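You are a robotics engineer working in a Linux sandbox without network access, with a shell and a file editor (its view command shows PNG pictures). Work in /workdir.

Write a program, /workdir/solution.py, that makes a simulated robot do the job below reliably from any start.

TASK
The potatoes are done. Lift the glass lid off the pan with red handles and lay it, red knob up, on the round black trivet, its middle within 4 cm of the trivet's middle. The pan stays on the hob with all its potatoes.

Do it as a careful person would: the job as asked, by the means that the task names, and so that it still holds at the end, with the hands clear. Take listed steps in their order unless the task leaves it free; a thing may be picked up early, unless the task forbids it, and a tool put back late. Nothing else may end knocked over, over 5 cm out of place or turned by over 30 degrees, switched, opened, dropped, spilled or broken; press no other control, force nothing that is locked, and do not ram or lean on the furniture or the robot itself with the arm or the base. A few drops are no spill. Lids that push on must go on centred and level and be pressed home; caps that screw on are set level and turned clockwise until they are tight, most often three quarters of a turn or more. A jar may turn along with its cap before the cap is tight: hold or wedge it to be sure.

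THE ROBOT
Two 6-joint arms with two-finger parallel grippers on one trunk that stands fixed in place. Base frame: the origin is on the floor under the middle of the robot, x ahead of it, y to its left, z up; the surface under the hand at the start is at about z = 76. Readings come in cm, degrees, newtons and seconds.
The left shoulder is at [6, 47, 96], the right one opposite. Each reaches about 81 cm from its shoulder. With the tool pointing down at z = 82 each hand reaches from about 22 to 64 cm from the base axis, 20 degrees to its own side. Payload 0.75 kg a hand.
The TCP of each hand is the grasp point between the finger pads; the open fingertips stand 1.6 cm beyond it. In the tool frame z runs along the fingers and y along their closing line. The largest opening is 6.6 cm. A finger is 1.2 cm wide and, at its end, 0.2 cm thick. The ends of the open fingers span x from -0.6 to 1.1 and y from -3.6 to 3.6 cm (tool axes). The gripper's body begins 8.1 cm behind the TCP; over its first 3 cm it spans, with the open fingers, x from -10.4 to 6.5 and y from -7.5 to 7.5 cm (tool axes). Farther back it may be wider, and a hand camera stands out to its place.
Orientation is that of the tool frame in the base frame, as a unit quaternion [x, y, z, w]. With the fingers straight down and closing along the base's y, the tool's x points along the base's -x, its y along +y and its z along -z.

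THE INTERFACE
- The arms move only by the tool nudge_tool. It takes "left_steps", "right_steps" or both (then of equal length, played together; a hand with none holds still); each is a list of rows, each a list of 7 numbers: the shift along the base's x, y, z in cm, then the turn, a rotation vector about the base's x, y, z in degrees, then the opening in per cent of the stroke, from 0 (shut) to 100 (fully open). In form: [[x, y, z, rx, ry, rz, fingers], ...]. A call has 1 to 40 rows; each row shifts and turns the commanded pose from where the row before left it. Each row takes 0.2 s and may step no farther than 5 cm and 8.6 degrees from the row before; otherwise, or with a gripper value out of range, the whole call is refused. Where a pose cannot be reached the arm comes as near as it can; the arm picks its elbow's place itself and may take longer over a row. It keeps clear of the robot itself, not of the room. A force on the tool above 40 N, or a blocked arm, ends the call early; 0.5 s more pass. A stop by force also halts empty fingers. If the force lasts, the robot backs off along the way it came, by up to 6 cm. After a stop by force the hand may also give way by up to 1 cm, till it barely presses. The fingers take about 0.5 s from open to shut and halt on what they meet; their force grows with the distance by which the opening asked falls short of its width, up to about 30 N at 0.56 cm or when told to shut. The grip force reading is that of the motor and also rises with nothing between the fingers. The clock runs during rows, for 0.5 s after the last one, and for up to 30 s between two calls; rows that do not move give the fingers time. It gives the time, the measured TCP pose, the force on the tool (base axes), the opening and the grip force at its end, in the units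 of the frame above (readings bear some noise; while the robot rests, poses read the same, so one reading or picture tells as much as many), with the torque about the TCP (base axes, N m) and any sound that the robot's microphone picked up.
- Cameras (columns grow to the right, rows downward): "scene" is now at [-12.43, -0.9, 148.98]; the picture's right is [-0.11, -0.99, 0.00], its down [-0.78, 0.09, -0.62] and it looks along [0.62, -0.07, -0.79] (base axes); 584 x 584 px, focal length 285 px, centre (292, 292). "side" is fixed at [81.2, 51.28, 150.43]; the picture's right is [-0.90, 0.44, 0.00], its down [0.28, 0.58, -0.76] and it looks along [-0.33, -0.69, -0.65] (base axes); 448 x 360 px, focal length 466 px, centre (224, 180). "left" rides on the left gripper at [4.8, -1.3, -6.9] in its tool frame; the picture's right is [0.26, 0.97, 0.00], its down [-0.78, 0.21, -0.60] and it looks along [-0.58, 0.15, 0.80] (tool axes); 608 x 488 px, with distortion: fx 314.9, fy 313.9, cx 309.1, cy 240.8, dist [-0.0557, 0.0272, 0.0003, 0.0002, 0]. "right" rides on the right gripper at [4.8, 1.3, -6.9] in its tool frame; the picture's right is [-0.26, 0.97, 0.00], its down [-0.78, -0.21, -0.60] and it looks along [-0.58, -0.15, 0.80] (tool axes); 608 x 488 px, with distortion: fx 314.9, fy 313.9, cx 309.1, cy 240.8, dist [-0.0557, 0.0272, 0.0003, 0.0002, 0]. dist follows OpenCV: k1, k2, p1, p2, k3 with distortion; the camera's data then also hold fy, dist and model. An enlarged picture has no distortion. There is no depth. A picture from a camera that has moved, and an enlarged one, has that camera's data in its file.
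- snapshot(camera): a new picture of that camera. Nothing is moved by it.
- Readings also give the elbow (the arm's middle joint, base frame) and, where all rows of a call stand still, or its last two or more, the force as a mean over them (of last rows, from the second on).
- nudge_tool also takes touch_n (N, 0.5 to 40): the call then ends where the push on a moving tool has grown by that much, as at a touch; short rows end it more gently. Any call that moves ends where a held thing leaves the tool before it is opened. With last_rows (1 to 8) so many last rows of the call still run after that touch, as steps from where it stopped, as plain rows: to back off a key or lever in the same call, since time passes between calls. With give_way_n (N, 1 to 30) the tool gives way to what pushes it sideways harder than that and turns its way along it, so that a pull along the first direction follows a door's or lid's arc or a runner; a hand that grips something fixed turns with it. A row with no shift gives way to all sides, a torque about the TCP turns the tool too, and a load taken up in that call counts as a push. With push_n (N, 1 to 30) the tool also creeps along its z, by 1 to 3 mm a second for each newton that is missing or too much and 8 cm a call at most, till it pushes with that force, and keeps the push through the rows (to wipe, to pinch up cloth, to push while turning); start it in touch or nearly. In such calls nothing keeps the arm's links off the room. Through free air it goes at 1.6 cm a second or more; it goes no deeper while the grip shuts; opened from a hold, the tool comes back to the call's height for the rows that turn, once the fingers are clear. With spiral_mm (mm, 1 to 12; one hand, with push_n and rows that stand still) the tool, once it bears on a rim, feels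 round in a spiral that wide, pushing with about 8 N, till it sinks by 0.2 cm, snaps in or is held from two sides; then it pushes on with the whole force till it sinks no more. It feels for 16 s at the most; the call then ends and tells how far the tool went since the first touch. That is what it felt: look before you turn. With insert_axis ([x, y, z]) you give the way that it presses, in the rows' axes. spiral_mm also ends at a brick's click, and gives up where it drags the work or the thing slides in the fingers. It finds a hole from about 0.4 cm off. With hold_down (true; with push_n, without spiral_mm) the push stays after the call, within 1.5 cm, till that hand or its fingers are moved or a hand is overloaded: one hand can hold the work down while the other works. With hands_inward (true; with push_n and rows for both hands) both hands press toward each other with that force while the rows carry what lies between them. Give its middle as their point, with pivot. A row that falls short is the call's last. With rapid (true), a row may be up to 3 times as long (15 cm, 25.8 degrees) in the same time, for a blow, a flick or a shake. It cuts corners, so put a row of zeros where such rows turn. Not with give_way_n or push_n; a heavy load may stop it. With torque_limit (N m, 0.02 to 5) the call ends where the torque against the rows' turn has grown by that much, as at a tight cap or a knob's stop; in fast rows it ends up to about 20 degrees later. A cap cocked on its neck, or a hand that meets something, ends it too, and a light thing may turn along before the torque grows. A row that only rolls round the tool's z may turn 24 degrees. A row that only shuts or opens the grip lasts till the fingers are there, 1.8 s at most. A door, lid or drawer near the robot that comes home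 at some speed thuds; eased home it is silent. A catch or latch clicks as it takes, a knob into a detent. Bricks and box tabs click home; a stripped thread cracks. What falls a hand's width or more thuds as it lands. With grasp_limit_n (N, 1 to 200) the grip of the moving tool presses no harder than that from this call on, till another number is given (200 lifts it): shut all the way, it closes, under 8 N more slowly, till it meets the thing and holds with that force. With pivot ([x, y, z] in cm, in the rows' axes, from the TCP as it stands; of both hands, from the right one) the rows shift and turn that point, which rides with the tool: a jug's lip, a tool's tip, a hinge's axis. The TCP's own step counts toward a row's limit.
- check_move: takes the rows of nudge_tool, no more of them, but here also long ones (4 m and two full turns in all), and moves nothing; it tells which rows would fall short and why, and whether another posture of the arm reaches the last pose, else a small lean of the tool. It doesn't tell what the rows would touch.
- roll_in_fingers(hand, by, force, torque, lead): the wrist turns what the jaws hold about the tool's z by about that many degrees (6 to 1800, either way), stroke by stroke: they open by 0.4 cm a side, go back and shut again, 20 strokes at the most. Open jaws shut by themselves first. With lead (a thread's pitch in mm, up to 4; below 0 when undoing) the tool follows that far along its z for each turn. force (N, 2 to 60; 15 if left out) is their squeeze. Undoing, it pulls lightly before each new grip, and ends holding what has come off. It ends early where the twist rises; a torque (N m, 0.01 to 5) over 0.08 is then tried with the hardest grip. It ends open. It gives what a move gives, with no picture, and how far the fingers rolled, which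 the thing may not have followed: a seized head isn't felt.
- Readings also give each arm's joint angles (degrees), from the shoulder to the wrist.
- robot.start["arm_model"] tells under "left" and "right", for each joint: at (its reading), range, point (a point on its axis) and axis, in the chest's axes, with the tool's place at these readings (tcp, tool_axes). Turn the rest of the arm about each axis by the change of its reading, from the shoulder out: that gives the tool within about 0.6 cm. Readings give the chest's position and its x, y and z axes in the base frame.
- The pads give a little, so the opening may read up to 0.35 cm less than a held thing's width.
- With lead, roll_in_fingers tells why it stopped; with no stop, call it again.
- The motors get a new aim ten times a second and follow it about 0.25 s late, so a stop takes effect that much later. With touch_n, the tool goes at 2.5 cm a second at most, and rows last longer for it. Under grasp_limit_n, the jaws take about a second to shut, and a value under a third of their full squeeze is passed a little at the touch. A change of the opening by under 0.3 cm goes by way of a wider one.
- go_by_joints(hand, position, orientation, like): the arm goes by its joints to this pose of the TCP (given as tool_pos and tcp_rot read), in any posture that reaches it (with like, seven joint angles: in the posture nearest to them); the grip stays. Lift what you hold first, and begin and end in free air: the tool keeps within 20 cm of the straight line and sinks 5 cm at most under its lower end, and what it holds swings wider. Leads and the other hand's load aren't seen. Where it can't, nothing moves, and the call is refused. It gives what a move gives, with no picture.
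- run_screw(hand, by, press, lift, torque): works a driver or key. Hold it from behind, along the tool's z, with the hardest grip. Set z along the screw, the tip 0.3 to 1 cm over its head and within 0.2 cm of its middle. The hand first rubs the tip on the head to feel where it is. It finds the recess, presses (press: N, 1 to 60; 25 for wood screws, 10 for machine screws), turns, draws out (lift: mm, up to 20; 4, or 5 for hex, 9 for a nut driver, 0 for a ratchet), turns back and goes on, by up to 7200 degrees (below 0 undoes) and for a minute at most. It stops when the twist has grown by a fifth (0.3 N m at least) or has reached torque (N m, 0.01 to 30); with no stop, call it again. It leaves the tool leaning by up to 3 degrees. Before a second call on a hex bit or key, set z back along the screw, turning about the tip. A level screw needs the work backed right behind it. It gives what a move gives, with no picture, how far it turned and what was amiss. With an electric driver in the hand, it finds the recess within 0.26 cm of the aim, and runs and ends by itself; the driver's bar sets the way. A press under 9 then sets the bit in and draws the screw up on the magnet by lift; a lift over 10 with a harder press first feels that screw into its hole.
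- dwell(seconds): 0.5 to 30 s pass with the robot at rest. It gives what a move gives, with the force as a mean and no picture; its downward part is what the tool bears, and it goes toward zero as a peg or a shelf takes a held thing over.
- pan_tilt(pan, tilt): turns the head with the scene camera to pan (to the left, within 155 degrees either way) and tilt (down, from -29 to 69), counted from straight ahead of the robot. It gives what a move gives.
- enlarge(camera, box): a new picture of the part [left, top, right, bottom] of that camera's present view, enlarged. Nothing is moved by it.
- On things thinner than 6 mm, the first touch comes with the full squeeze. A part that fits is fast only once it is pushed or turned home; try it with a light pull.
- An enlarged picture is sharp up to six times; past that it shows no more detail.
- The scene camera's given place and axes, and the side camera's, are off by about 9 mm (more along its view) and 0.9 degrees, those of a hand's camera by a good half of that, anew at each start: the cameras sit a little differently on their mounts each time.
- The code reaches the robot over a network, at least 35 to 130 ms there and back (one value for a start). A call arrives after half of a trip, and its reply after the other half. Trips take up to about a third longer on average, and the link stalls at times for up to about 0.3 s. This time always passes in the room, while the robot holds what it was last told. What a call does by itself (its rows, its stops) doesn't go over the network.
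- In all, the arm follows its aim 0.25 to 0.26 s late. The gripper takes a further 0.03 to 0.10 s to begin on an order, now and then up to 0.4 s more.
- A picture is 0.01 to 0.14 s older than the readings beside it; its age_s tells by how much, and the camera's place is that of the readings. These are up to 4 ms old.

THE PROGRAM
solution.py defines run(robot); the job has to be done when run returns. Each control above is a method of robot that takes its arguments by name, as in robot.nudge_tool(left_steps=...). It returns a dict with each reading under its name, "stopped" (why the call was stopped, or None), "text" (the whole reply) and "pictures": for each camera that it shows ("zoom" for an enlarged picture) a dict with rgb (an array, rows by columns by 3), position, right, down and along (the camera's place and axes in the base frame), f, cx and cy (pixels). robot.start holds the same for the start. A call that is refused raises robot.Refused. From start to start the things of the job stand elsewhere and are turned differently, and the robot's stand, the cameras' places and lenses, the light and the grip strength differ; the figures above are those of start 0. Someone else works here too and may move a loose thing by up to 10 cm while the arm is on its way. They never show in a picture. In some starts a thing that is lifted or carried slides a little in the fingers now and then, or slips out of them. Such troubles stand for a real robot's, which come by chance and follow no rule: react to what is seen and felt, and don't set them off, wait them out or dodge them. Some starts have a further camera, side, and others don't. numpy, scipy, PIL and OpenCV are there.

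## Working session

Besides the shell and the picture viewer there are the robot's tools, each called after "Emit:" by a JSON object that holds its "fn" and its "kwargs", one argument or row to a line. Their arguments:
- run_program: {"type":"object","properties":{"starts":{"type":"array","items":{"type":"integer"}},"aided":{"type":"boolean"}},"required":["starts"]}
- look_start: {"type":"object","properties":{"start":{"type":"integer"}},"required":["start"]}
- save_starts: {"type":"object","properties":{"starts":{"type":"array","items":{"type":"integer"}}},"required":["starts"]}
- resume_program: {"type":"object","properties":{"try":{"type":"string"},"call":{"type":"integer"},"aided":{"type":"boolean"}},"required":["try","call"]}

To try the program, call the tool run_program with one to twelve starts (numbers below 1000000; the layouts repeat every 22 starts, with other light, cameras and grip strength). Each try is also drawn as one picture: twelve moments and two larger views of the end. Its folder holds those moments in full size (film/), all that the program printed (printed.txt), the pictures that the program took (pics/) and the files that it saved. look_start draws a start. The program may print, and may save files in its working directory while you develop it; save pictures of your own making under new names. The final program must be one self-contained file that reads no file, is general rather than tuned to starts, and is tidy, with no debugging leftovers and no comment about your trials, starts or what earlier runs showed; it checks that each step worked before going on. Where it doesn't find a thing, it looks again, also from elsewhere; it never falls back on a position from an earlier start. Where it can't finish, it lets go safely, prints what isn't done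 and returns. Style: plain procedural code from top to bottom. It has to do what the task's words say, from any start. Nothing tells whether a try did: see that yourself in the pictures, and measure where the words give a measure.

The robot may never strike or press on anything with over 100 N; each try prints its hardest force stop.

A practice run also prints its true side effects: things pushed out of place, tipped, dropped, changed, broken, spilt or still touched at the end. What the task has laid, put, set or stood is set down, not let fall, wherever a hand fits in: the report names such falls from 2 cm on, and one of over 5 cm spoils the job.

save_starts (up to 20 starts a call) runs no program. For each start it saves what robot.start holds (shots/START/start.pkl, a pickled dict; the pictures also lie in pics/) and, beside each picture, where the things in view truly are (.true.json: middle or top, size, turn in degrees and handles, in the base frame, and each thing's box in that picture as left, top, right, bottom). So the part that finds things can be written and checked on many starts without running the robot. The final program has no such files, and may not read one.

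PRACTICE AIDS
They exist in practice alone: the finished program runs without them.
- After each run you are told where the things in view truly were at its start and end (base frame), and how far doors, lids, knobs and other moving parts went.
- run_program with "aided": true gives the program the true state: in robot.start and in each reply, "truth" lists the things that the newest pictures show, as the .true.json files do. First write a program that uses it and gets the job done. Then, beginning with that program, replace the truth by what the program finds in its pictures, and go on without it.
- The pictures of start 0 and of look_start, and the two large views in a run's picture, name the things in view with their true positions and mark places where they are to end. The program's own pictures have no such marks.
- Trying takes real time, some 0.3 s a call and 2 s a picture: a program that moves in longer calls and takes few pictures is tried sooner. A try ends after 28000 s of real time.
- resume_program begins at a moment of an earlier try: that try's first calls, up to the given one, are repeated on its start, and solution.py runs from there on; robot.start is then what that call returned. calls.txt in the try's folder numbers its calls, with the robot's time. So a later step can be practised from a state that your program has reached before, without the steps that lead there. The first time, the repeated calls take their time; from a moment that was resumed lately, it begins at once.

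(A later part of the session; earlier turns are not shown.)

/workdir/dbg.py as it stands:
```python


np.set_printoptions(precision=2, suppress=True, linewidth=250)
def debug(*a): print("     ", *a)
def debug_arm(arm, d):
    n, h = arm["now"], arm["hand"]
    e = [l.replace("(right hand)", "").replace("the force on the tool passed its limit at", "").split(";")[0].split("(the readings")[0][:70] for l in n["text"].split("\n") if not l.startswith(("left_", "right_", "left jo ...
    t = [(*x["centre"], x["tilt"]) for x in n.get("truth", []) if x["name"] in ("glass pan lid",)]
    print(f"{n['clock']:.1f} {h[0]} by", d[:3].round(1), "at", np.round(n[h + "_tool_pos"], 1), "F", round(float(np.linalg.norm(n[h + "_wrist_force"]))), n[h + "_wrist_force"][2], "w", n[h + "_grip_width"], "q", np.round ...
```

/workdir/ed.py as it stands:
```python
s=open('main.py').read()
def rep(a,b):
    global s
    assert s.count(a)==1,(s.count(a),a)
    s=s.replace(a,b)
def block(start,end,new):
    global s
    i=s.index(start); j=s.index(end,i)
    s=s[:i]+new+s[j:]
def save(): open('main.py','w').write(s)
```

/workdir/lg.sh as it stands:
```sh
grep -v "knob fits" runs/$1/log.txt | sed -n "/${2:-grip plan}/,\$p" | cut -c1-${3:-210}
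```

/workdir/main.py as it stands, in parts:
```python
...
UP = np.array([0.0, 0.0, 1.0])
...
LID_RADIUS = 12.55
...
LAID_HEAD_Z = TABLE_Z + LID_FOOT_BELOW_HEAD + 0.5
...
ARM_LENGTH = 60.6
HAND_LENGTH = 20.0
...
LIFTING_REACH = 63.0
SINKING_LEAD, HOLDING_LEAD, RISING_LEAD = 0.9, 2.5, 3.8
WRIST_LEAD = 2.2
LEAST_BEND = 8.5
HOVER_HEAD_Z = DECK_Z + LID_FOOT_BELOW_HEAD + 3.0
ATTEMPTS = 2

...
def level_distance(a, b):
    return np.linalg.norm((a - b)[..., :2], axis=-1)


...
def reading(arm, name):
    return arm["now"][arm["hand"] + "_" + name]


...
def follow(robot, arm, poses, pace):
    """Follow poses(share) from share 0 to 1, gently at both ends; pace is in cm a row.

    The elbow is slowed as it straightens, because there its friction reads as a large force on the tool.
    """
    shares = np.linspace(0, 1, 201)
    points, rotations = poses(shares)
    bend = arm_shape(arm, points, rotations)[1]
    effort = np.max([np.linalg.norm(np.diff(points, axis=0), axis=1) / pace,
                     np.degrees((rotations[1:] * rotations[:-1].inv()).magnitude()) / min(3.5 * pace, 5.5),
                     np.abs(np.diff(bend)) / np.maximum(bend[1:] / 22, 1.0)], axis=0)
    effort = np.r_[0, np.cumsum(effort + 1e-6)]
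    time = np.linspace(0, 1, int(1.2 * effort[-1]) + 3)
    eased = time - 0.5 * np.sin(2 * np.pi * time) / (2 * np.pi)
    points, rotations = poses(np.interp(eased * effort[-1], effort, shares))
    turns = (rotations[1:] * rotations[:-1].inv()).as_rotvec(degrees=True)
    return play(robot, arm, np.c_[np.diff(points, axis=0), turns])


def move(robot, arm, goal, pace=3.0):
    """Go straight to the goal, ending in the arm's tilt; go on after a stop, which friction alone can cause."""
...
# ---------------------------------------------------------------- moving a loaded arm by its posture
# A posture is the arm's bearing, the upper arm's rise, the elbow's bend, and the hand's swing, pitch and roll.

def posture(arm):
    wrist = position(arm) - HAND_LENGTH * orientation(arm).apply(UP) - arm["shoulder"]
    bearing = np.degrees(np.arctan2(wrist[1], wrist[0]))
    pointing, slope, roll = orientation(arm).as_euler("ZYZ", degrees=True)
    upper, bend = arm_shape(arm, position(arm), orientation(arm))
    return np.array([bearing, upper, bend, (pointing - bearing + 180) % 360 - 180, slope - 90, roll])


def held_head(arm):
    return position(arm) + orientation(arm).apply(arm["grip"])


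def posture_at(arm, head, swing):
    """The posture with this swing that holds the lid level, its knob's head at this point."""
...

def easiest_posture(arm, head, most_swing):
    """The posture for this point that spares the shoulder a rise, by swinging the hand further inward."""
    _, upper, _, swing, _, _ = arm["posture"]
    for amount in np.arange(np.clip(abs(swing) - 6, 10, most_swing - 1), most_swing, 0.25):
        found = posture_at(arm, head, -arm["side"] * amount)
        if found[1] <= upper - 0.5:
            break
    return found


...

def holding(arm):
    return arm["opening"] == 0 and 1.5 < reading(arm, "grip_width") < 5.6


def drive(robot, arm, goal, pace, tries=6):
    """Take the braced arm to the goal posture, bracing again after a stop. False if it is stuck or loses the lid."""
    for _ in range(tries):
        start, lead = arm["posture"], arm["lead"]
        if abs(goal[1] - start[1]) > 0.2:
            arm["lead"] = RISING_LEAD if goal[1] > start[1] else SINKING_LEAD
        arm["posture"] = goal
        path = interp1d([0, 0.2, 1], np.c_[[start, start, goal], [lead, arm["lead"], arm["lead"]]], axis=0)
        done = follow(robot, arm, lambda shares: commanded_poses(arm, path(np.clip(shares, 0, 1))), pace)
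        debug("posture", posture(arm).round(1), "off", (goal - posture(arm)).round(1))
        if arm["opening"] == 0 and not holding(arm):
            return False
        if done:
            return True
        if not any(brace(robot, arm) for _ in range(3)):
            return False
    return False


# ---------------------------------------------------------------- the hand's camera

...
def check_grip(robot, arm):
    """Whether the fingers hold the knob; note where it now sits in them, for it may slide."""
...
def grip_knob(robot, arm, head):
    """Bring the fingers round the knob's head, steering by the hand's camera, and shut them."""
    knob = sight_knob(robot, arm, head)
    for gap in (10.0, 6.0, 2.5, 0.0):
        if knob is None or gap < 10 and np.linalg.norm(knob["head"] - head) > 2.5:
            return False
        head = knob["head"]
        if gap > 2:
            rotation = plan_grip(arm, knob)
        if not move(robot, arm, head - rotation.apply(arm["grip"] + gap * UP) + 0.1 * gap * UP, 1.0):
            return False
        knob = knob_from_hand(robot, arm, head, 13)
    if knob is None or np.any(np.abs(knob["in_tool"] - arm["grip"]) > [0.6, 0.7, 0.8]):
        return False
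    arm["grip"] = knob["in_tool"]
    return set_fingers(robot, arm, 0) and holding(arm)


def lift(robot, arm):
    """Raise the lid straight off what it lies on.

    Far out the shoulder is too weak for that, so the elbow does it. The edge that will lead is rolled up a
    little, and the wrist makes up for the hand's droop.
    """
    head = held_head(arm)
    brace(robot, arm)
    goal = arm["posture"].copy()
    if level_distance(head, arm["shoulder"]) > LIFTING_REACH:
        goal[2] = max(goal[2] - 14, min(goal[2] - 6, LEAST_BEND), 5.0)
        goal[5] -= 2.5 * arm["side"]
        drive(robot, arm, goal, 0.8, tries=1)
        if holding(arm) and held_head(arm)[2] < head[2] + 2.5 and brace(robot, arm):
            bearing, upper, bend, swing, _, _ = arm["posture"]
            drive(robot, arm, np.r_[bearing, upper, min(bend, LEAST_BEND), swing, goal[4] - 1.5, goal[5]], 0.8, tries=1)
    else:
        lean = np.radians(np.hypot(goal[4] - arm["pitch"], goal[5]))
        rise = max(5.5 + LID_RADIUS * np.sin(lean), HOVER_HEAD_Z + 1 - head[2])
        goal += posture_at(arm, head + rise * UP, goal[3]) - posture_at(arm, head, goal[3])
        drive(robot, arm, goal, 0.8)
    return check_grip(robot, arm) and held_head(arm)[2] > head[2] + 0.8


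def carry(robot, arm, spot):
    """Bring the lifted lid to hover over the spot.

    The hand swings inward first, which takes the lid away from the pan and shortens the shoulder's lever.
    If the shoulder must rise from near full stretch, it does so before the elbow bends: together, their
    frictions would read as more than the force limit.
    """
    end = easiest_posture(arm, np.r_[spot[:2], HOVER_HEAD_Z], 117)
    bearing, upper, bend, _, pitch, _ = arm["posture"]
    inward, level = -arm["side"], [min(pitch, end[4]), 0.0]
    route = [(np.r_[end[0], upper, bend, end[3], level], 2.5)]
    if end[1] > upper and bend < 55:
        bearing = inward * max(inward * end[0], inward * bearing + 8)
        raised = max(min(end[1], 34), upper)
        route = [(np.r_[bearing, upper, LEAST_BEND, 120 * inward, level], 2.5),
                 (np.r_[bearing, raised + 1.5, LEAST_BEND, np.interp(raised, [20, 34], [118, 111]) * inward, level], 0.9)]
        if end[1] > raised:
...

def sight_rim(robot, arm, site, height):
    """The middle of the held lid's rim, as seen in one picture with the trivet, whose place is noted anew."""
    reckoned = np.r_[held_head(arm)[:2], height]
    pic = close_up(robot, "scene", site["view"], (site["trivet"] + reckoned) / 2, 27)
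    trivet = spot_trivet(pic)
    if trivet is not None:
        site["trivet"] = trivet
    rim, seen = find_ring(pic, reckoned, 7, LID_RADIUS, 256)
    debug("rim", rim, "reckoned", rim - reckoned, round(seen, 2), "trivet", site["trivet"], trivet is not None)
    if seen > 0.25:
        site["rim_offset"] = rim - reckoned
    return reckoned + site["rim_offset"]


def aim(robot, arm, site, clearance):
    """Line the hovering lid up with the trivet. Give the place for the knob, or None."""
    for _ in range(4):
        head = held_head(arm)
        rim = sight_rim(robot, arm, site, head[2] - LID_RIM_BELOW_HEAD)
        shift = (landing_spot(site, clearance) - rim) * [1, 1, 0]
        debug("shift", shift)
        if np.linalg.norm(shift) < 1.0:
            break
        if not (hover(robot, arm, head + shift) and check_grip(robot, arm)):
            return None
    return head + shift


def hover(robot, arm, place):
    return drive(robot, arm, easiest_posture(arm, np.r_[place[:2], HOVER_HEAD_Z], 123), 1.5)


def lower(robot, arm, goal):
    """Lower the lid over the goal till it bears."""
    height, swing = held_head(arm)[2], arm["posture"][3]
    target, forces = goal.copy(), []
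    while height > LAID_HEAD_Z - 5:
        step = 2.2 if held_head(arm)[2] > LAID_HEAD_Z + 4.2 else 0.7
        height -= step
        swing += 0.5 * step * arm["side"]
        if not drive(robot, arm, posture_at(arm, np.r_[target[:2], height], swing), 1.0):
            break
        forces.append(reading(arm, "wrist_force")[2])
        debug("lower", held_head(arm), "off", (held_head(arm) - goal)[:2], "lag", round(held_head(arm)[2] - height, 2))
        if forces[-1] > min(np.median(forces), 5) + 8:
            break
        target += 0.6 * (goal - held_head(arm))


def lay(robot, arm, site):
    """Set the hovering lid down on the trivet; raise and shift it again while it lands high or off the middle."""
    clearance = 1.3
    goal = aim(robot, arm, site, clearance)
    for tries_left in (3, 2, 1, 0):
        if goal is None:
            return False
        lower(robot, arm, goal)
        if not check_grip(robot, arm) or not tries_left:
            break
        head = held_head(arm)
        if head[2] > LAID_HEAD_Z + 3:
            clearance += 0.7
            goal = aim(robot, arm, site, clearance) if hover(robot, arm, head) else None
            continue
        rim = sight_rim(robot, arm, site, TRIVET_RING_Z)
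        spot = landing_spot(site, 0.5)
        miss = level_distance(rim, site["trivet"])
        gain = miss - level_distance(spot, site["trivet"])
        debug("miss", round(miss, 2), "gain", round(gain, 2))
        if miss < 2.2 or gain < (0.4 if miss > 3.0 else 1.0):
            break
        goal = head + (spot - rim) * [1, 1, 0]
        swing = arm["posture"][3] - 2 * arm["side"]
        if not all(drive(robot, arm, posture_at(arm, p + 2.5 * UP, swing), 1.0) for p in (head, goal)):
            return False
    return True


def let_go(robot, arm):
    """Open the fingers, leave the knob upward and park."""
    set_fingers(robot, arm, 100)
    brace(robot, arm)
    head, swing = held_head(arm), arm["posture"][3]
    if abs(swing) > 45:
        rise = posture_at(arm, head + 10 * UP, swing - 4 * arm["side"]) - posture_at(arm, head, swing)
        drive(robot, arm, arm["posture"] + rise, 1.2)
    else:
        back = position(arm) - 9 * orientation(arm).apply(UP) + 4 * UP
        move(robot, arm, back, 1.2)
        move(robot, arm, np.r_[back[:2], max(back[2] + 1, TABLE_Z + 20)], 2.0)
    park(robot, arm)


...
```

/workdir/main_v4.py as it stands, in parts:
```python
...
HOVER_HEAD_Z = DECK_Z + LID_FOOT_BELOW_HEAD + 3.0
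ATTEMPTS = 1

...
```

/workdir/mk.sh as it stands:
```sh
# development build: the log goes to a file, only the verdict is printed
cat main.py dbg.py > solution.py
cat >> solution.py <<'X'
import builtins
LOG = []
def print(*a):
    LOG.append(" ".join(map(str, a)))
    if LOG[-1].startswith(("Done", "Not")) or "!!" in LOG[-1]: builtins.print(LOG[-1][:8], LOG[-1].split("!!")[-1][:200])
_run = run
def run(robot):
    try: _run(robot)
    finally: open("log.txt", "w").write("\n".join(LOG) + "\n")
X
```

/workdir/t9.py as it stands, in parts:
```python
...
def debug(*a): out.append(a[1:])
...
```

```bash
cd /workdir; sh lg.sh 039_start6 "w [34]\." 140 | head -72 | cut -c1-140
```

```text
32.5 r by [0. 0. 0.] at [70.4 -4.4 96.5] F 10 1.2 w 4.55 q [ 33  59  36   9  16 -10] (69.9, -4.8, 93.0, 0)  
33.2 r by [0. 0. 0.] at [70.4 -4.4 96.6] F 9 -5.3 w 4.55 q [ 33  59  37  10  15 -11] (70.0, -4.7, 93.0, 0)  
37.9 r by [-0.5 -0.3  7.4] at [ 70.2  -4.4 104. ] F 7 -0.2 w 4.55 q [33 59 21  5 31 -3] (69.1, -5.4, 100.2, 2) !! ['stopped in row 18 :  40 
      posture [32.8 19.8 10.5  2.9 21.1  2.4] off [-0.   0.5  1.1 -0.1  0.4  0.2]
38.7 r by [0. 0. 0.] at [ 70.4  -4.4 103.5] F 21 -9.8 w 4.55 q [33 59 22  6 29 -4] (69.3, -5.2, 99.6, 2)  
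      in tool [-0.44 -0.04 -1.02] [-0.89 -0.02 -0.46]
      spot offset [-0.11  0.11  0.  ] room 1.304005600247006
40.5 r by [-38.2   1.5  -0.2] at [ 69.9  -3.7 101.3] F 8 -8.3 w 4.55 q [33 61 21  9 32 -7] (68.7, -4.8, 97.7, 3) !! ['stopped in row 3 :  40
      posture [33.  18.3 11.2  4.9 23.3  2.4] off [  7.9   1.6  -2.7 115.1  -2.3  -2.4]
41.3 r by [0. 0. 0.] at [70.1 -3.6 99.7] F 20 -7.3 w 4.55 q [33 62 23  9 29 -8] (69.0, -4.5, 96.0, 4)  
42.8 r by [-38.2   0.5   3.6] at [69.8 -3.4 99.2] F 1 0.5 w 4.55 q [33 62 22 10 30 -9] (68.7, -4.4, 96.1, 4) !! ['stopped in row 3 :  40 N '
      posture [33.  16.8 11.5  5.8 24.5  2.4] off [  7.9   3.1  -3.  114.2  -3.5  -2.4]
43.5 r by [0. 0. 0.] at [69.9 -3.3 99.1] F 23 -7.5 w 4.55 q [ 33  62  23  11  29 -10] (68.9, -4.3, 95.5, 4)  
44.9 r by [-38.3   0.1   5.7] at [69.6 -3.  96.7] F 11 0.5 w 4.55 q [ 33  64  24  14  29 -13] (68.7, -3.8, 93.6, 3) !! ['stopped in row 4 : 
      posture [33.  15.7 13.4  7.5 25.7  2.7] off [  7.9   4.1  -4.9 112.5  -4.6  -2.7]
45.7 r by [0. 0. 0.] at [69.8 -2.9 97.2] F 15 -4.0 w 4.55 q [ 33  63  25  15  27 -13] (68.9, -3.6, 93.6, 3)  
50.2 r by [-38.1  -0.4   8.2] at [ 45.1   5.7 100.5] F 33 -5.4 w 4.51 q [ 38  62  22  66  81 -76] (44.9, 4.0, 97.0, 6) !! ['stopped in row 1
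      posture [37.6 17.7 11.8 77.  22.9  3.1] off [ 3.3  2.2 -3.3 43.  -1.8 -3.1]
51.5 r by [0. 0. 0.] at [ 45.    5.6 101.2] F 26 -7.4 w 4.51 q [ 38  62  21  65  82 -74] (44.6, 3.6, 97.9, 7) !! ['stopped :  40 N ']
52.2 r by [0. 0. 0.] at [45.   5.7 99.6] F 34 -7.1 w 4.51 q [ 38  63  22  66  81 -74] (44.6, 3.9, 96.3, 8)  
53.4 r by [-13.   -8.9   4.4] at [44.9  5.6 99.4] F 11 -1.1 w 4.51 q [ 38  62  22  66  82 -75] (44.5, 3.8, 96.0, 8) !! ['stopped in row 3 : 
      posture [37.6 16.8 11.9 78.4 23.1  5.9] off [ 3.3  3.1 -3.4 41.6 -2.  -5.9]
54.2 r by [0. 0. 0.] at [44.8  5.7 99. ] F 16 -7.7 w 4.51 q [ 38  62  23  66  81 -75] (44.5, 3.9, 95.4, 9)  
55.8 r by [-13.   -9.    6.1] at [42.   4.6 98.5] F 30 -3.5 w 4.38 q [ 38  63  24  68  89 -79] (42.2, 2.4, 95.2, 9) !! ['stopped in row 6 : 
      posture [38.1 15.9 12.4 87.7 22.3  7.3] off [ 2.8  4.  -3.9 32.3 -1.3 -7.3]
56.6 r by [0. 0. 0.] at [41.9  4.7 98.2] F 25 -6.0 w 4.38 q [ 38  64  23  68  89 -78] (42.1, 2.5, 95.1, 9)  
58.1 r by [ 0.   0.1 -1.1] at [41.8  4.6 97.5] F 34 -4.4 w 4.38 q [ 38  64  25  68  89 -79] (42.0, 2.4, 94.2, 11) !! ['stopped in row 5 :  4
      posture [38.1 15.5 14.  88.4 21.8  8.9] off [-0.   2.4  7.8 -1.8 -0.6 -8.9]
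58.9 r by [0. 0. 0.] at [41.7  4.6 96.3] F 36 -7.4 w 4.38 q [ 38  64  26  69  89 -79] (41.8, 2.5, 93.1, 12)  
60.2 r by [ 0.1  0.1 -0.1] at [41.7  4.7 96.7] F 36 -2.7 w 4.38 q [ 38  64  26  69  89 -80] (41.9, 2.5, 93.5, 12) !! ['stopped in row 4 :  4
      posture [38.  14.9 14.8 88.7 21.  10. ] off [ -0.    3.    7.   -2.1   0.2 -10. ]
60.9 r by [0. 0. 0.] at [41.6  4.7 96.5] F 15 -7.1 w 4.38 q [ 38  64  26  70  89 -80] (41.8, 2.6, 93.2, 13)  
62.5 r by [0.2 0.  0.7] at [41.6  4.7 96. ] F 34 -3.1 w 4.38 q [ 38  64  27  70  89 -81] (41.8, 2.6, 92.8, 12) !! ['stopped in row 6 :  40 N
      posture [38.  14.6 16.2 89.1 20.1 10.3] off [ -0.    3.3   5.6  -2.5   1.1 -10.3]
63.4 r by [0. 0. 0.] at [41.4  4.7 95.8] F 22 -4.6 w 4.38 q [ 38  65  27  71  89 -81] (41.6, 2.7, 92.6, 13)  
65.0 r by [ 0.3 -0.   1.4] at [41.5  4.8 95.8] F 34 -3.9 w 4.38 q [ 38  65  27  71  89 -82] (41.7, 2.7, 92.6, 12) !! ['stopped in row 5 :  4
      posture [38.1 14.5 16.7 89.2 19.4  9.9] off [-0.   3.4  5.1 -2.6  1.8 -9.9]
65.8 r by [0. 0. 0.] at [41.4  4.8 95.5] F 27 -5.7 w 4.38 q [ 38  65  28  71  89 -82] (41.5, 2.7, 92.3, 14)  
67.4 r by [ 0.3 -0.1  1.6] at [41.5  4.8 95.6] F 34 -3.3 w 4.38 q [ 38  65  28  71  88 -84] (41.7, 2.9, 92.4, 11) !! ['stopped in row 6 :  4
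      posture [38.1 14.1 16.5 89.3 18.9  8.4] off [-0.   3.8  5.3 -2.7  2.3 -8.4]
68.2 r by [0. 0. 0.] at [41.4  4.8 95.6] F 7 -6.5 w 4.38 q [ 38  65  28  72  89 -84] (41.6, 2.9, 92.3, 12)  
69.8 r by [ 0.4 -0.1  1.8] at [41.3  4.8 94.5] F 32 -3.4 w 4.38 q [ 38  65  29  72  88 -86] (41.6, 2.9, 91.4, 12) !! ['stopped in row 6 :  4
      posture [38.1 14.  18.8 89.5 18.4  8.2] off [-0.   3.8  3.  -2.9  2.8 -8.2]
70.6 r by [0. 0. 0.] at [41.2  4.8 94.4] F 28 -5.6 w 4.38 q [ 38  66  29  72  89 -86] (41.4, 2.9, 91.2, 13)  
72.1 r by [0. 0. 0.] at [41.2  4.9 95.5] F 15 -3.7 w 6.54 q [ 38  65  30  73  88 -86] (39.1, 7.2, 83.1, 18) !! ['heard: click']
72.9 r by [0. 0. 0.] at [41.2  4.9 95.5] F 4 -3.8 w 6.54 q [ 38  65  30  73  88 -86] (39.1, 7.2, 83.1, 18)  
77.0 r by [-2.2 -1.7 10.5] at [ 39.8   3.7 104.3] F 24 -2.5 w 6.54 q [ 38  61  20  73  95 -74] (39.1, 7.2, 83.1, 18) !! ['stopped in row 18 
      posture [38.1 18.4  9.4 92.5 17.2  8.1] off [ 0.  -2.2 -4.9  0.9 -0.6  0.1]
78.1 r by [0. 0. 0.] at [ 39.7   3.6 104.4] F 12 -3.7 w 6.54 q [ 38  60  21  73  95 -74] (39.1, 7.2, 83.1, 18) !! ['stopped :  40 N ']
78.8 r by [0. 0. 0.] at [ 39.7   3.6 104. ] F 28 -0.1 w 6.54 q [ 38  60  21  73  95 -74] (39.1, 7.2, 83.1, 18)  
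81.0 r by [ 0.1  0.2 -1.2] at [ 39.7   3.7 102.5] F 27 -1.8 w 6.54 q [ 38  62  22  74  96 -73] (39.1, 7.2, 83.1, 18) !! ['stopped in row 9 :
      posture [38.1 17.3 11.1 93.7 17.  11.5] off [ 0.  -1.2 -6.6 -0.3 -0.3 -3.3]
81.8 r by [0. 0. 0.] at [ 39.7   3.7 101.9] F 30 -1.5 w 6.54 q [ 38  62  22  73  96 -74] (39.1, 7.2, 83.1, 18)  
84.1 r by [-0.   0.   0.8] at [ 39.4   3.4 103.5] F 25 -7.2 w 6.54 q [ 38  61  21  74  96 -72] (39.1, 7.2, 83.1, 18) !! ['stopped in row 8 :
      posture [38.1 17.8 10.  94.4 17.  12.2] off [ 0.  -1.6 -5.5 -1.  -0.3 -4. ]
84.9 r by [0. 0. 0.] at [ 39.4   3.4 103.3] F 16 -2.4 w 6.54 q [ 38  61  21  73  96 -72] (39.1, 7.2, 83.1, 18)  
87.0 r by [ 0.3  0.3 -0.3] at [ 39.5   3.5 103.4] F 6 -5.7 w 6.54 q [ 38  61  21  74  96 -72] (39.1, 7.2, 83.1, 18) !! ['stopped in row 8 : 
      posture [38.1 17.7 10.  94.2 17.  11.5] off [ 0.  -1.5 -5.5 -0.7 -0.4 -3.3]
87.7 r by [0. 0. 0.] at [ 39.5   3.5 102.8] F 27 -1.5 w 6.54 q [ 38  62  21  73  96 -72] (39.1, 7.2, 83.1, 18)  
89.7 r by [ 0.2  0.3 -0.2] at [ 39.5   3.5 102.2] F 27 -2.9 w 6.54 q [ 38  62  22  74  96 -72] (39.1, 7.2, 83.1, 18) !! ['stopped in row 8 :
      posture [38.1 17.  11.  94.6 16.9 12.9] off [ 0.  -0.8 -6.5 -1.2 -0.2 -4.7]
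90.5 r by [0. 0. 0.] at [ 39.6   3.6 101.8] F 7 -3.4 w 6.54 q [ 38  62  22  73  96 -73] (39.1, 7.2, 83.1, 18)  
92.3 r by [0.1 0.2 1. ] at [ 39.6   3.6 101.6] F 29 -1.6 w 6.54 q [ 38  63  22  74  96 -73] (39.1, 7.2, 83.1, 18) !! ['stopped in row 7 :  4
      posture [38.1 16.1 10.5 94.9 16.8 13.6] off [ 0.   0.  -6.  -1.5 -0.1 -5.4]
93.1 r by [0. 0. 0.] at [ 39.4   3.4 103.2] F 25 -1.2 w 6.54 q [ 38  61  21  73  96 -72] (39.1, 7.2, 83.1, 18)  
101.7 r by [ -7.5 -61.4   2.8] at [ 37.2 -17.6 103.4] F 20 1.1 w 6.54 q [ 25  23  76  44 102 -92] (39.1, 7.2, 83.1, 18)  
107.3 r by [ -7.5 -61.4   2.8] at [ 31.6 -57.8 106.1] F 8 -6.2 w 6.54 q [-23 -14 105   0  91 -74] (39.1, 7.2, 83.1, 18)  
      ring 9.0 [32.88 -7.1 ] 0.92 0.93
      ring 9.0 [32.85 -7.24] 0.93 0.95
      laid? [36.4   6.57 86.64] [ 6.53 14.22  5.4 ] [-0.23  0.18  0.96]
      deck 16.799999999999986 hob 13.750894675297632
113.3 l by [  4.6 -37.3  -4.6] at [ 36.3  21.  102. ] F 14 -3.7 w 6.61 q [ 23  -1 108  42  66 -87] (39.1, 7.2, 83.1, 18)  
```

```bash
cd /workdir; sh lg.sh 039_start9 "w [34]\." 140 | head -34; echo; sh lg.sh 039_start1 "rim" 140 | head -24; grep -m2 -o "right hand out of reach.*" runs/039_start1/log.txt
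```

```text
29.7 r by [0. 0. 0.] at [70.5 -4.1 96.1] F 31 -1.0 w 4.47 q [33 60 35  7 16 -8] (69.8, -4.7, 93.0, 0)  
30.5 r by [0. 0. 0.] at [70.6 -4.  96.2] F 22 -1.8 w 4.47 q [33 60 35  8 16 -9] (69.9, -4.7, 93.0, 0)  
34.8 r by [-0.5 -0.3  7.4] at [ 70.4  -4.3 104.8] F 31 -7.4 w 4.47 q [33 59 22  4 29 -2] (69.4, -5.1, 101.5, 2)  
      posture [33.1 20.4 11.4  1.8 19.   1.8] off [ 0.  -1.3 -1.5  0.3  2.1  0.4]
      in tool [-0.36 -0.09 -1.35] [-0.9  -0.02 -0.43]
      spot offset [0.9 0.  0. ] room 1.3391487641681508
40.8 r by [-41.2  17.3  -0.7] at [ 29.4  13.1 104.6] F 20 -5.6 w 4.28 q [ 52  60  20  68  84 -77] (30.6, 11.2, 101.1, 3)  
      posture [52.  19.8 10.  79.6 19.9 -0.5] off [ 0.2 -0.7 -0.1  0.4  1.2  0.5]
44.7 r by [  0.2   0.2 -13.3] at [29.6 13.2 93.4] F 29 -3.9 w 4.28 q [ 52  63  34  70  79 -90] (30.7, 11.4, 90.9, 4) !! ['stopped in row 17 
      posture [52.1 15.9 22.8 81.4 21.3  3.7] off [ 0.1  2.5  8.  -1.4 -0.1 -3.7]
45.5 r by [0. 0. 0.] at [29.5 13.3 93.6] F 21 -4.3 w 4.28 q [ 52  63  34  70  80 -90] (30.6, 11.5, 91.1, 5)  
47.0 r by [-0.3 -0.3 -0.1] at [29.4 13.1 92.9] F 35 -2.1 w 4.28 q [ 52  63  35  70  80 -91] (30.5, 11.4, 90.4, 5) !! ['stopped in row 5 :  4
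      posture [52.  15.9 24.1 81.8 20.8  4. ] off [ 0.1  2.5  6.7 -1.8  0.4 -4. ]
47.8 r by [0. 0. 0.] at [29.2 13.1 92.6] F 26 -7.0 w 4.28 q [ 52  63  36  71  80 -91] (30.3, 11.3, 90.1, 6)  
49.5 r by [-0.1 -0.2  0.3] at [29.3 13.  92.3] F 34 -1.9 w 4.28 q [ 52  63  36  71  80 -92] (30.4, 11.3, 89.9, 5) !! ['stopped in row 6 :  4
      posture [52.  15.5 24.6 82.2 20.3  4.1] off [ 0.1  2.9  6.1 -2.2  0.9 -4.1]
50.4 r by [0. 0. 0.] at [29.2 13.  92.2] F 15 -6.1 w 4.28 q [ 52  64  36  72  80 -92] (30.2, 11.3, 89.7, 6)  
51.9 r by [ 0.  -0.1  0.9] at [29.1 12.9 91.9] F 33 -1.2 w 4.28 q [ 52  63  37  72  80 -93] (30.1, 11.2, 89.5, 6) !! ['stopped in row 5 :  4
      posture [52.1 15.8 26.3 82.3 19.8  4.3] off [ 0.1  2.7  4.5 -2.3  1.4 -4.3]
52.7 r by [0. 0. 0.] at [29.  13.  91.8] F 25 -6.8 w 4.28 q [ 52  64  37  72  80 -94] (30.0, 11.2, 89.3, 6)  
54.2 r by [ 0.2 -0.   1.4] at [29.  12.8 91. ] F 30 -2.5 w 4.28 q [ 52  64  38  72  79 -94] (30.0, 11.1, 88.6, 6) !! ['stopped in row 5 :  4
      posture [52.1 15.5 27.6 82.4 19.5  4.9] off [ 0.1  2.9  3.1 -2.4  1.7 -4.9]
55.1 r by [0. 0. 0.] at [28.9 12.8 91.2] F 21 -5.5 w 4.28 q [ 52  64  39  73  79 -95] (29.9, 11.2, 88.7, 7)  
56.5 r by [0.3 0.1 2.2] at [28.8 12.7 90.2] F 30 -1.5 w 4.28 q [ 52  64  40  73  79 -96] (29.8, 11.0, 87.8, 7) !! ['stopped in row 4 :  40 N
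      posture [52.  15.3 29.  82.6 19.4  5.3] off [ 0.1  3.1  1.8 -2.6  1.8 -5.3]
57.3 r by [0. 0. 0.] at [28.7 12.8 90.4] F 18 -5.0 w 4.28 q [ 52  64  40  73  79 -96] (29.7, 11.1, 88.0, 7)  
59.1 r by [-0.1  0.1 -3.8] at [28.8 12.6 88.2] F 6 -0.4 w 4.28 q [  52   65   42   73   77 -102] (29.9, 11.1, 85.8, 4)  
      posture [52.1 14.2 30.5 82.  19.8  0.8] off [ 0.2  0.4 -0.2 -0.5  1.4 -0.8]
      lower [29.63 11.89 88.98] off [-0.01 -0.11] lag -0.04
60.6 r by [ 0.   0.1 -2.2] at [29.  12.7 86.8] F 6 4.1 w 4.34 q [  52   66   42   74   76 -104] (29.9, 11.3, 84.4, 11)  
      posture [52.  13.1 31.2 81.1 19.4  1.3] off [ 0.4  0.   0.4 -0.7  1.8 -1.3]
      lower [29.86 11.95 87.58] off [ 0.21 -0.06] lag 0.76
62.0 r by [-0.1  0.1 -2.2] at [29.  13.2 85.7] F 22 6.3 w 4.28 q [  52   67   44   76   74 -107] (29.8, 11.5, 83.7, 12)  
      posture [52.3 12.3 32.7 78.7 18.  -0.3] off [ 0.3 -0.8  0.2  0.6  3.2  0.3]

      rim [30.13  5.81 87.3 ] reckoned [-0.91  0.27  0.  ] 0.55 trivet [29.29  5.61 77.4 ] True
      spot offset [1.95 0.   0.  ] room 1.2927987418912323
      shift [ 1.11 -0.2  -0.  ]
53.0 r by [ 1.  -0.3  0. ] at [31.3  5.5 92.1] F 33 -0.9 w 4.69 q [  46   66   32   69  100 -101] (31.3, 5.7, 89.7, 2)  
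      posture [ 45.8  12.9  21.  102.9  18.7   1.3] off [-0.2  0.1 -0.9 -0.6  1.4 -1.3]
      in tool [-0.24 -0.01 -0.6 ] [-0.94  0.01 -0.34]
      ring 9.0 [29.3   5.58] 0.59 0.83
      ring 12.55 [30.88  5.5 ] 0.5 0.54
      rim [30.88  5.5  86.96] reckoned [-0.86  0.21  0.  ] 0.54 trivet [29.3   5.58 77.4 ] True
      spot offset [1.95 0.   0.  ] room 1.304052763663286
      shift [ 0.37  0.08 -0.  ]
55.8 r by [-0.   0.1 -2.4] at [31.4  5.7 90.2] F 9 -1.0 w 4.69 q [  46   67   34   69   97 -104] (31.5, 5.9, 87.7, 2)  
      posture [ 45.8  12.2  23.3 101.7  18.8   0.8] off [-0.1  0.8  1.1 -0.6  1.3 -0.8]
      lower [31.85  5.45 90.58] off [-0.26  0.08] lag 0.22
57.2 r by [ 0.2 -0.  -2.2] at [31.5  5.6 88. ] F 6 0.8 w 4.69 q [  46   67   38   69   95 -107] (31.5, 5.8, 85.6, 2)  
      posture [ 45.6  11.8  26.5 100.8  18.9   0.8] off [-0.2  0.5  0.7 -0.8  1.3 -0.8]
      lower [31.89  5.34 88.45] off [-0.22 -0.03] lag 0.29
58.6 r by [ 0.2  0.1 -2.2] at [31.7  5.6 85.7] F 3 0.3 w 4.69 q [  45   69   39   69   93 -109] (31.8, 5.8, 83.2, 2)  
      posture [45.3 10.1 27.8 99.7 18.9  0.6] off [-0.1  0.7  1.  -0.8  1.3 -0.6]
      lower [32.15  5.33 86.09] off [ 0.04 -0.04] lag 0.13
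59.6 r by [-0.   0.  -0.7] at [31.7  5.6 84.9] F 6 -1.0 w 4.69 q [  45   69   40   69   92 -110] (31.8, 5.7, 82.4, 2)  
      posture [45.4  9.9 28.7 99.3 19.   0.9] off [-0.1  0.5  0.4 -0.7  1.1 -0.9]
      lower [32.1   5.31 85.35] off [-0.01 -0.06] lag 0.09
60.6 r by [ 0.   0.  -0.7] at [31.7  5.7 84.2] F 9 -1.4 w 4.69 q [  45   69   41   69   91 -111] (31.8, 5.8, 81.7, 2)  
right hand out of reach, approached as far as the arm can: row 2 (row ']
right hand out of reach, approached as far as the arm can: row 1 (row ']
```

```bash
cd /workdir; cp main.py main_v5.py; python - <<'E'
exec(open('ed.py').read())
block("SINKING_LEAD, HOLDING_LEAD","HOVER_HEAD_Z",'''SINKING_LEADS, HOLDING_LEADS, RISING_LEADS = np.array([[0.9, 0.0], [2.5, 1.0], [3.8, 2.0]])  # shoulder, elbow
WRIST_LEAD = 1.8
LEAST_BEND, FREE_BEND = 8.0, 57.0
''')
rep("np.maximum(bend[1:] / 22, 1.0)","np.maximum(bend[1:] / 26, 0.75)")
rep("""# A posture is the arm's bearing, the upper arm's rise, the elbow's bend, and the hand's swing, pitch and roll.
""","""# A posture is the arm's bearing, the upper arm's rise, the elbow's bend, and the hand's swing, pitch and roll.
# The soft joints trail their commands, so shoulder and elbow are commanded ahead by their leads.
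""")
block("def easiest_posture(","def holding(",'''def easiest_posture(arm, head, least_swing, most_swing):
    """The posture for this point that spares the shoulder a rise, by swinging the hand further inward."""
    for swing in np.arange(min(least_swing, most_swing - 1), most_swing, 0.25):
        found = posture_at(arm, head, -arm["side"] * swing)
        if found[1] <= arm["posture"][1] - 0.5:
            break
    return found


def commanded_poses(arm, postures, leads):
    """The tool's poses to command for rows of postures and of leads."""
    bend = np.maximum(postures[:, 2] - leads[:, 1], np.minimum(postures[:, 2], LEAST_BEND))
    lead = leads[:, 0] + postures[:, 2] - bend
    level = 90 - WRIST_LEAD * (arm["opening"] == 0)
    rotations = (Rotation.from_euler("ZY", np.c_[postures[:, 0], -lead], degrees=True)
                 * Rotation.from_euler("ZYZ", postures[:, 3:] + [0, level, 0], degrees=True))
    direction = Rotation.from_euler("ZY", np.c_[postures[:, 0], bend / 2 - postures[:, 1] - leads[:, 0]], degrees=True)
    wrist = ARM_LENGTH * np.cos(np.radians(bend / 2))[:, None] * direction.apply([1, 0, 0])
    return arm["shoulder"] + wrist + HAND_LENGTH * rotations.apply(UP), rotations


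def brace(robot, arm):
    """Command the present posture anew, with shoulder and elbow set to hold the lid's weight."""
    for _ in range(3):
        arm["posture"], arm["leads"] = posture(arm), HOLDING_LEADS
        points, rotations = commanded_poses(arm, arm["posture"][None], arm["leads"][None])
        arm["now"] = robot.go_by_joints(hand=arm["hand"], position=points[0].tolist(),
                                        orientation=rotations[0].as_quat().tolist(), like=reading(arm, "joint angles"))
        debug_arm(arm, np.zeros(3))
        if not arm["now"]["stopped"]:
            break


''')
block("def drive(robot, arm, goal","# ---------------------------------------------------------------- the hand's camera",'''def drive(robot, arm, goal, pace, leads=None):
    """Take the braced arm to the goal posture; if it is stopped, brace it where it is and give False."""
    if leads is None:
        rise = (goal - arm["posture"])[1:3] * [1, -1]
        leads = np.select([rise > 0.2, rise < -0.2], [RISING_LEADS, SINKING_LEADS], arm["leads"])
    postures = interp1d([0, 0.15, 1], [arm["posture"], arm["posture"], goal], axis=0, fill_value="extrapolate")
    ramp = interp1d([0, 0.15, 1], [arm["leads"], leads, leads], axis=0, fill_value="extrapolate")
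    arm["posture"], arm["leads"] = goal, leads
    done = follow(robot, arm, lambda shares: commanded_poses(arm, postures(shares), ramp(shares)), pace)
    debug("posture", posture(arm).round(1), "off", (goal - posture(arm)).round(1), leads)
    if not done:
        brace(robot, arm)
    return done


def bring(robot, arm, head):
    """Bring the held knob to a point nearby."""
    for _ in range(4):
        if drive(robot, arm, easiest_posture(arm, head, abs(arm["posture"][3]) - 6, 123), 1.2):
            return holding(arm)
    return False


''')
block("def lift(robot, arm):","def sight_rim(",'''def lift(robot, arm):
    """Raise the lid straight off what it lies on.

    Far out the shoulder is too weak for that, so the elbow does it, in steps. The edge that will lead is
    rolled up a little, and if the elbow runs out of bend the wrist makes up for the hand's droop.
    """
    head = held_head(arm)
    brace(robot, arm)
    start = arm["posture"]
    if level_distance(head, arm["shoulder"]) > LIFTING_REACH:
        wanted = max(head[2] + 3.5, HOVER_HEAD_Z)
        for _ in range(8):
            bearing, upper, bend, swing, _, _ = arm["posture"]
            stroke = min(2.0 * (wanted + 0.7 - held_head(arm)[2]), 6.0, bend - LEAST_BEND - RISING_LEADS[1])
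            if held_head(arm)[2] > wanted or stroke < 0.5 or not holding(arm):
                break
            goal = np.r_[bearing, upper, bend - stroke, swing, start[4], start[5] - 2.5 * arm["side"]]
            drive(robot, arm, goal, 0.8, np.r_[HOLDING_LEADS[0], RISING_LEADS[1]])
        if holding(arm) and held_head(arm)[2] < head[2] + 2.5:
            brace(robot, arm)
            drive(robot, arm, np.r_[arm["posture"][:4], start[4] - 1.5, arm["posture"][5]], 0.8)
    else:
        lean = np.radians(np.hypot(start[4] - arm["pitch"], start[5]))
        rise = max(5.5 + LID_RADIUS * np.sin(lean), HOVER_HEAD_Z + 1 - head[2])
        goal = start + posture_at(arm, head + rise * UP, start[3]) - posture_at(arm, head, start[3])
        any(drive(robot, arm, goal, 0.8) for _ in range(4))
    return check_grip(robot, arm) and held_head(arm)[2] > head[2] + 0.8


def carry(robot, arm, spot):
    """Bring the lifted lid to hover over the spot, choosing each stage from the posture that the arm is in.

    While the elbow is nearly straight, joints that pull against each other read as more than the force limit.
    So the hand swings inward first, which takes the lid away from the pan and shortens the shoulder's lever;
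    then the shoulder rises, with the elbow pushing up too; then the elbow bends, with the shoulder sinking too.
    """
    goal, inward = np.r_[spot[:2], HOVER_HEAD_Z], -arm["side"]
    away = arm["posture"][0] + 8 * inward
    turned = False
    for _ in range(24):
        if not holding(arm):
            return False
        bearing, upper, bend, swing, pitch, _ = arm["posture"]
        level = [min(pitch, arm["pitch"]), 0.0]
        sinking = np.interp(bend, [LEAST_BEND, 25, FREE_BEND], [5.5, 3.0, 1.0])
        if bend > FREE_BEND - 4:
            end = easiest_posture(arm, goal, 30, 117)
            if not turned:
                turned = drive(robot, arm, np.r_[end[0], upper, bend, end[3], level], 2.5)
            elif drive(robot, arm, end, 1.6):
                return check_grip(robot, arm)
        elif abs(swing) < 105:
            drive(robot, arm, np.r_[away, upper, bend, 120 * inward, level], 2.5)
        elif upper < 32 + sinking:
            drive(robot, arm, np.r_[bearing, 33.5 + sinking, bend - 0.5, 111 * inward, level], 0.9, RISING_LEADS)
        elif bend < 22:
            drive(robot, arm, np.r_[bearing, upper - sinking + 3.0, 25, swing, level], 2.0, SINKING_LEADS)
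        else:
            turned = drive(robot, arm, np.r_[bearing, upper - sinking, FREE_BEND, 115 * inward, level], 2.5, SINKING_LEADS)
    return False


''')
block("def hover(robot, arm, place):","def lay(",'''def lower(robot, arm, goal):
    """Lower the lid over the goal till it bears."""
    height, swing = held_head(arm)[2], arm["posture"][3]
    target, forces = goal.copy(), []
    for _ in range(40):
        step = 2.2 if held_head(arm)[2] > LAID_HEAD_Z + 4.2 else 0.7
        height -= step
        swing += 0.5 * step * arm["side"]
        if not drive(robot, arm, posture_at(arm, np.r_[target[:2], height], swing), 1.0, SINKING_LEADS):
            target, swing = held_head(arm), arm["posture"][3]
            height = target[2]
            continue
        forces.append(reading(arm, "wrist_force")[2])
        debug("lower", held_head(arm), "off", (held_head(arm) - goal)[:2], "lag", round(held_head(arm)[2] - height, 2))
        if forces[-1] > min(np.median(forces), 5) + 8 or height < LAID_HEAD_Z - 5 or not holding(arm):
            break
        target += np.clip(0.6 * (goal - held_head(arm)), -1, 1)


''')
rep("if not (hover(robot, arm, head + shift) and check_grip(robot, arm)):","if not (bring(robot, arm, np.r_[(head + shift)[:2], HOVER_HEAD_Z]) and check_grip(robot, arm)):")
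rep("if hover(robot, arm, head) else None","if bring(robot, arm, np.r_[head[:2], HOVER_HEAD_Z]) else None")
rep("""        swing = arm["posture"][3] - 2 * arm["side"]
        if not all(drive(robot, arm, posture_at(arm, p + 2.5 * UP, swing), 1.0) for p in (head, goal)):
""","""        if not (bring(robot, arm, head + 2.5 * UP) and bring(robot, arm, goal + 2.5 * UP)):
""")
rep("""        drive(robot, arm, arm["posture"] + rise, 1.2)
""","""        goal = arm["posture"] + rise
        any(drive(robot, arm, goal, 1.2) for _ in range(4))
""")
rep("""        if not move(robot, arm, head - rotation.apply(arm["grip"] + gap * UP) + 0.1 * gap * UP, 1.0):
            return False
""","""        if not move(robot, arm, head - rotation.apply(arm["grip"] + gap * UP) + 0.1 * gap * UP, 1.0) and gap:
            return False
""")
rep("ATTEMPTS = 2","ATTEMPTS = 1")
save()
E
sh mk.sh; python -c "import solution"
```

```text
(no output)
```

Emit:
{"fn": "run_program", "kwargs": {
  "starts": [6,9,1,20],
  "aided": true
}}

```text
start 6: the program ran to its end; ended at 94 s after 54 calls; force stops 1, the hardest at 40 N; side effects: none; picture: runs/040_start6/film.png
truly, at the start (base frame, cm): glass pan lid middle [69.7, -4.7, 93.0], turned -90.0 degrees; trivet middle [34.0, -6.2, 76.9], turned -110.0 degrees; hob power key middle [51.3, -14.3, 82.2], slid to -0.0 (shut 0.0, open 0.2); skimmer middle [51.5, -51.0, 76.9], turned 88.0 degrees; less heat key middle [51.5, 5.0, 82.2], slid to -0.0 (shut 0.0, open 0.2); teaspoon middle [65.5, -34.0, 76.7], turned -6.0 degrees; sauce bowl middle [71.0, -47.5, 79.4], turned -90.0 degrees; clear water bottle middle [77.2, -27.2, 88.1], turned -90.0 degrees; induction hob middle [65.0, -4.9, 79.1], turned -90.0 degrees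; two-handled pan middle [69.8, -4.7, 86.2], turned -107.0 degrees; blue bottle cap middle [82.5, -35.0, 76.8], turned -90.0 degrees
truly, at the end (base frame, cm): glass pan lid middle [34.4, -6.1, 79.7], turned 17.0 degrees; trivet middle [34.0, -6.2, 76.9], turned -110.0 degrees; skimmer middle [51.5, -51.0, 76.9], turned 88.0 degrees; serving plate middle [60.0, 71.9, 77.2], turned -90.0 degrees; spoon middle [54.0, -82.5, 76.9], turned 86.0 degrees
truly, parts that move: hob power key slides from 0 (shut) to 2 (open) mm: -0 at the start, -0 to -0 on the way, -0 at the end; less heat key slides from 0 (shut) to 2 (open) mm: -0 at the start, -0 to -0 on the way, -0 at the end; kitchen scale tare button slides from 0 (shut) to 2 (open) mm: -0 at the start, -0 to -0 on the way, -0 at the end; more heat key slides from 0 (shut) to 2 (open) mm: -0 at the start, -0 to -0 on the way, -0 at the end
38.9 r b  ['stopped in row 7 :  40 N ']
Done: th Done: the lid lies on the trivet.

start 9: the program ran to its end; ended at 92 s after 50 calls; force stops 0; side effects: none; picture: runs/040_start9/film.png
truly, at the start (base frame, cm): glass pan lid middle [69.7, -4.7, 93.0], turned -90.0 degrees; trivet middle [31.2, 10.8, 76.9], turned 121.0 degrees; skimmer middle [51.5, -51.0, 76.9], turned 88.0 degrees; less heat key middle [51.5, 5.0, 82.2], slid to -0.0 (shut 0.0, open 0.2); spoon middle [54.0, -82.5, 76.9], turned 86.0 degrees; kitchen scale tare button middle [60.9, -75.0, 77.9], slid to -0.0 (shut 0.0, open 0.2); kitchen scale middle [69.5, -69.5, 76.9], turned -90.0 degrees; long life milk carton middle [67.5, -87.0, 86.1], turned -100.0 degrees; sauce bowl middle [71.0, -47.5, 79.4], turned -90.0 degrees; serving plate middle [60.0, 62.3, 77.2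], turned -90.0 degrees; more heat key middle [51.4, -6.0, 82.2], slid to -0.0 (shut 0.0, open 0.2)
truly, at the end (base frame, cm): glass pan lid middle [32.2, 11.1, 79.8], turned -24.0 degrees; trivet middle [31.2, 10.8, 76.9], turned 121.0 degrees; skimmer middle [51.5, -51.0, 76.9], turned 88.0 degrees; serving plate middle [60.0, 62.3, 77.2], turned -90.0 degrees
truly, parts that move: less heat key slides from 0 (shut) to 2 (open) mm: -0 at the start, -0 to -0 on the way, -0 at the end; kitchen scale tare button slides from 0 (shut) to 2 (open) mm: -0 at the start, -0 to -0 on the way, -0 at the end; more heat key slides from 0 (shut) to 2 (open) mm: -0 at the start, -0 to -0 on the way, -0 at the end; hob power key slides from 0 (shut) to 2 (open) mm: -0 at the start, -0 to -0 on the way, -0 at the end
Done: th Done: the lid lies on the trivet.

start 1: the program ran to its end; ended at 109 s after 59 calls; force stops 2, the hardest at 40 N; side effects: none; picture: runs/040_start1/film.png
truly, at the start (base frame, cm): glass pan lid middle [69.7, -4.7, 93.0], turned -90.0 degrees; trivet middle [29.5, 5.9, 76.9], turned 54.0 degrees; less heat key middle [51.5, 5.0, 82.2], slid to -0.0 (shut 0.0, open 0.2); more heat key middle [51.4, -6.0, 82.2], slid to -0.0 (shut 0.0, open 0.2); hob power key middle [51.3, -14.3, 82.2], slid to -0.0 (shut 0.0, open 0.2)
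truly, at the end (base frame, cm): glass pan lid middle [31.0, 5.6, 79.9], turned -8.0 degrees; trivet middle [29.5, 5.9, 76.9], turned 54.0 degrees; skimmer middle [51.5, -51.0, 76.9], turned 88.0 degrees; serving plate middle [60.0, 58.9, 77.2], turned -90.0 degrees; spoon middle [54.0, -82.5, 76.9], turned 86.0 degrees
truly, parts that move: less heat key slides from 0 (shut) to 2 (open) mm: -0 at the start, -0 to -0 on the way, -0 at the end; more heat key slides from 0 (shut) to 2 (open) mm: -0 at the start, -0 to -0 on the way, -0 at the end; hob power key slides from 0 (shut) to 2 (open) mm: -0 at the start, -0 to -0 on the way, -0 at the end
45.1 r b  ['stopped in row 3 :  40 N ']
49.5 r b  ['stopped in row 15 :  40 N ']
Done: th Done: the lid lies on the trivet.

start 20: the program ran to its end; ended at 111 s after 63 calls; force stops 0; side effects: none; picture: runs/040_start20/film.png
truly, at the start (base frame, cm): glass pan lid middle [69.7, -9.7, 93.0], turned -90.0 degrees; trivet middle [28.6, -20.7, 76.9], turned 158.0 degrees; less heat key middle [51.5, 0.0, 82.2], slid to -0.0 (shut 0.0, open 0.2); more heat key middle [51.4, -11.0, 82.2], slid to -0.0 (shut 0.0, open 0.2); hob power key middle [51.3, -19.3, 82.2], slid to -0.0 (shut 0.0, open 0.2); skimmer middle [51.5, -56.0, 76.9], turned 88.0 degrees; induction hob middle [65.0, -9.9, 79.1], turned -90.0 degrees; two-handled pan middle [69.8, -9.7, 86.2], turned -107.0 degrees
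truly, at the end (base frame, cm): glass pan lid middle [30.8, -20.2, 80.0], turned 24.0 degrees; trivet middle [28.6, -20.7, 76.9], turned 158.0 degrees; skimmer middle [51.5, -56.0, 76.9], turned 88.0 degrees; serving plate middle [60.0, 50.9, 77.2], turned -90.0 degrees
truly, parts that move: less heat key slides from 0 (shut) to 2 (open) mm: -0 at the start, -0 to -0 on the way, -0 at the end; more heat key slides from 0 (shut) to 2 (open) mm: -0 at the start, -0 to -0 on the way, -0 at the end; hob power key slides from 0 (shut) to 2 (open) mm: -0 at the start, -0 to -0 on the way, -0 at the end
Done: th Done: the lid lies on the trivet.
```

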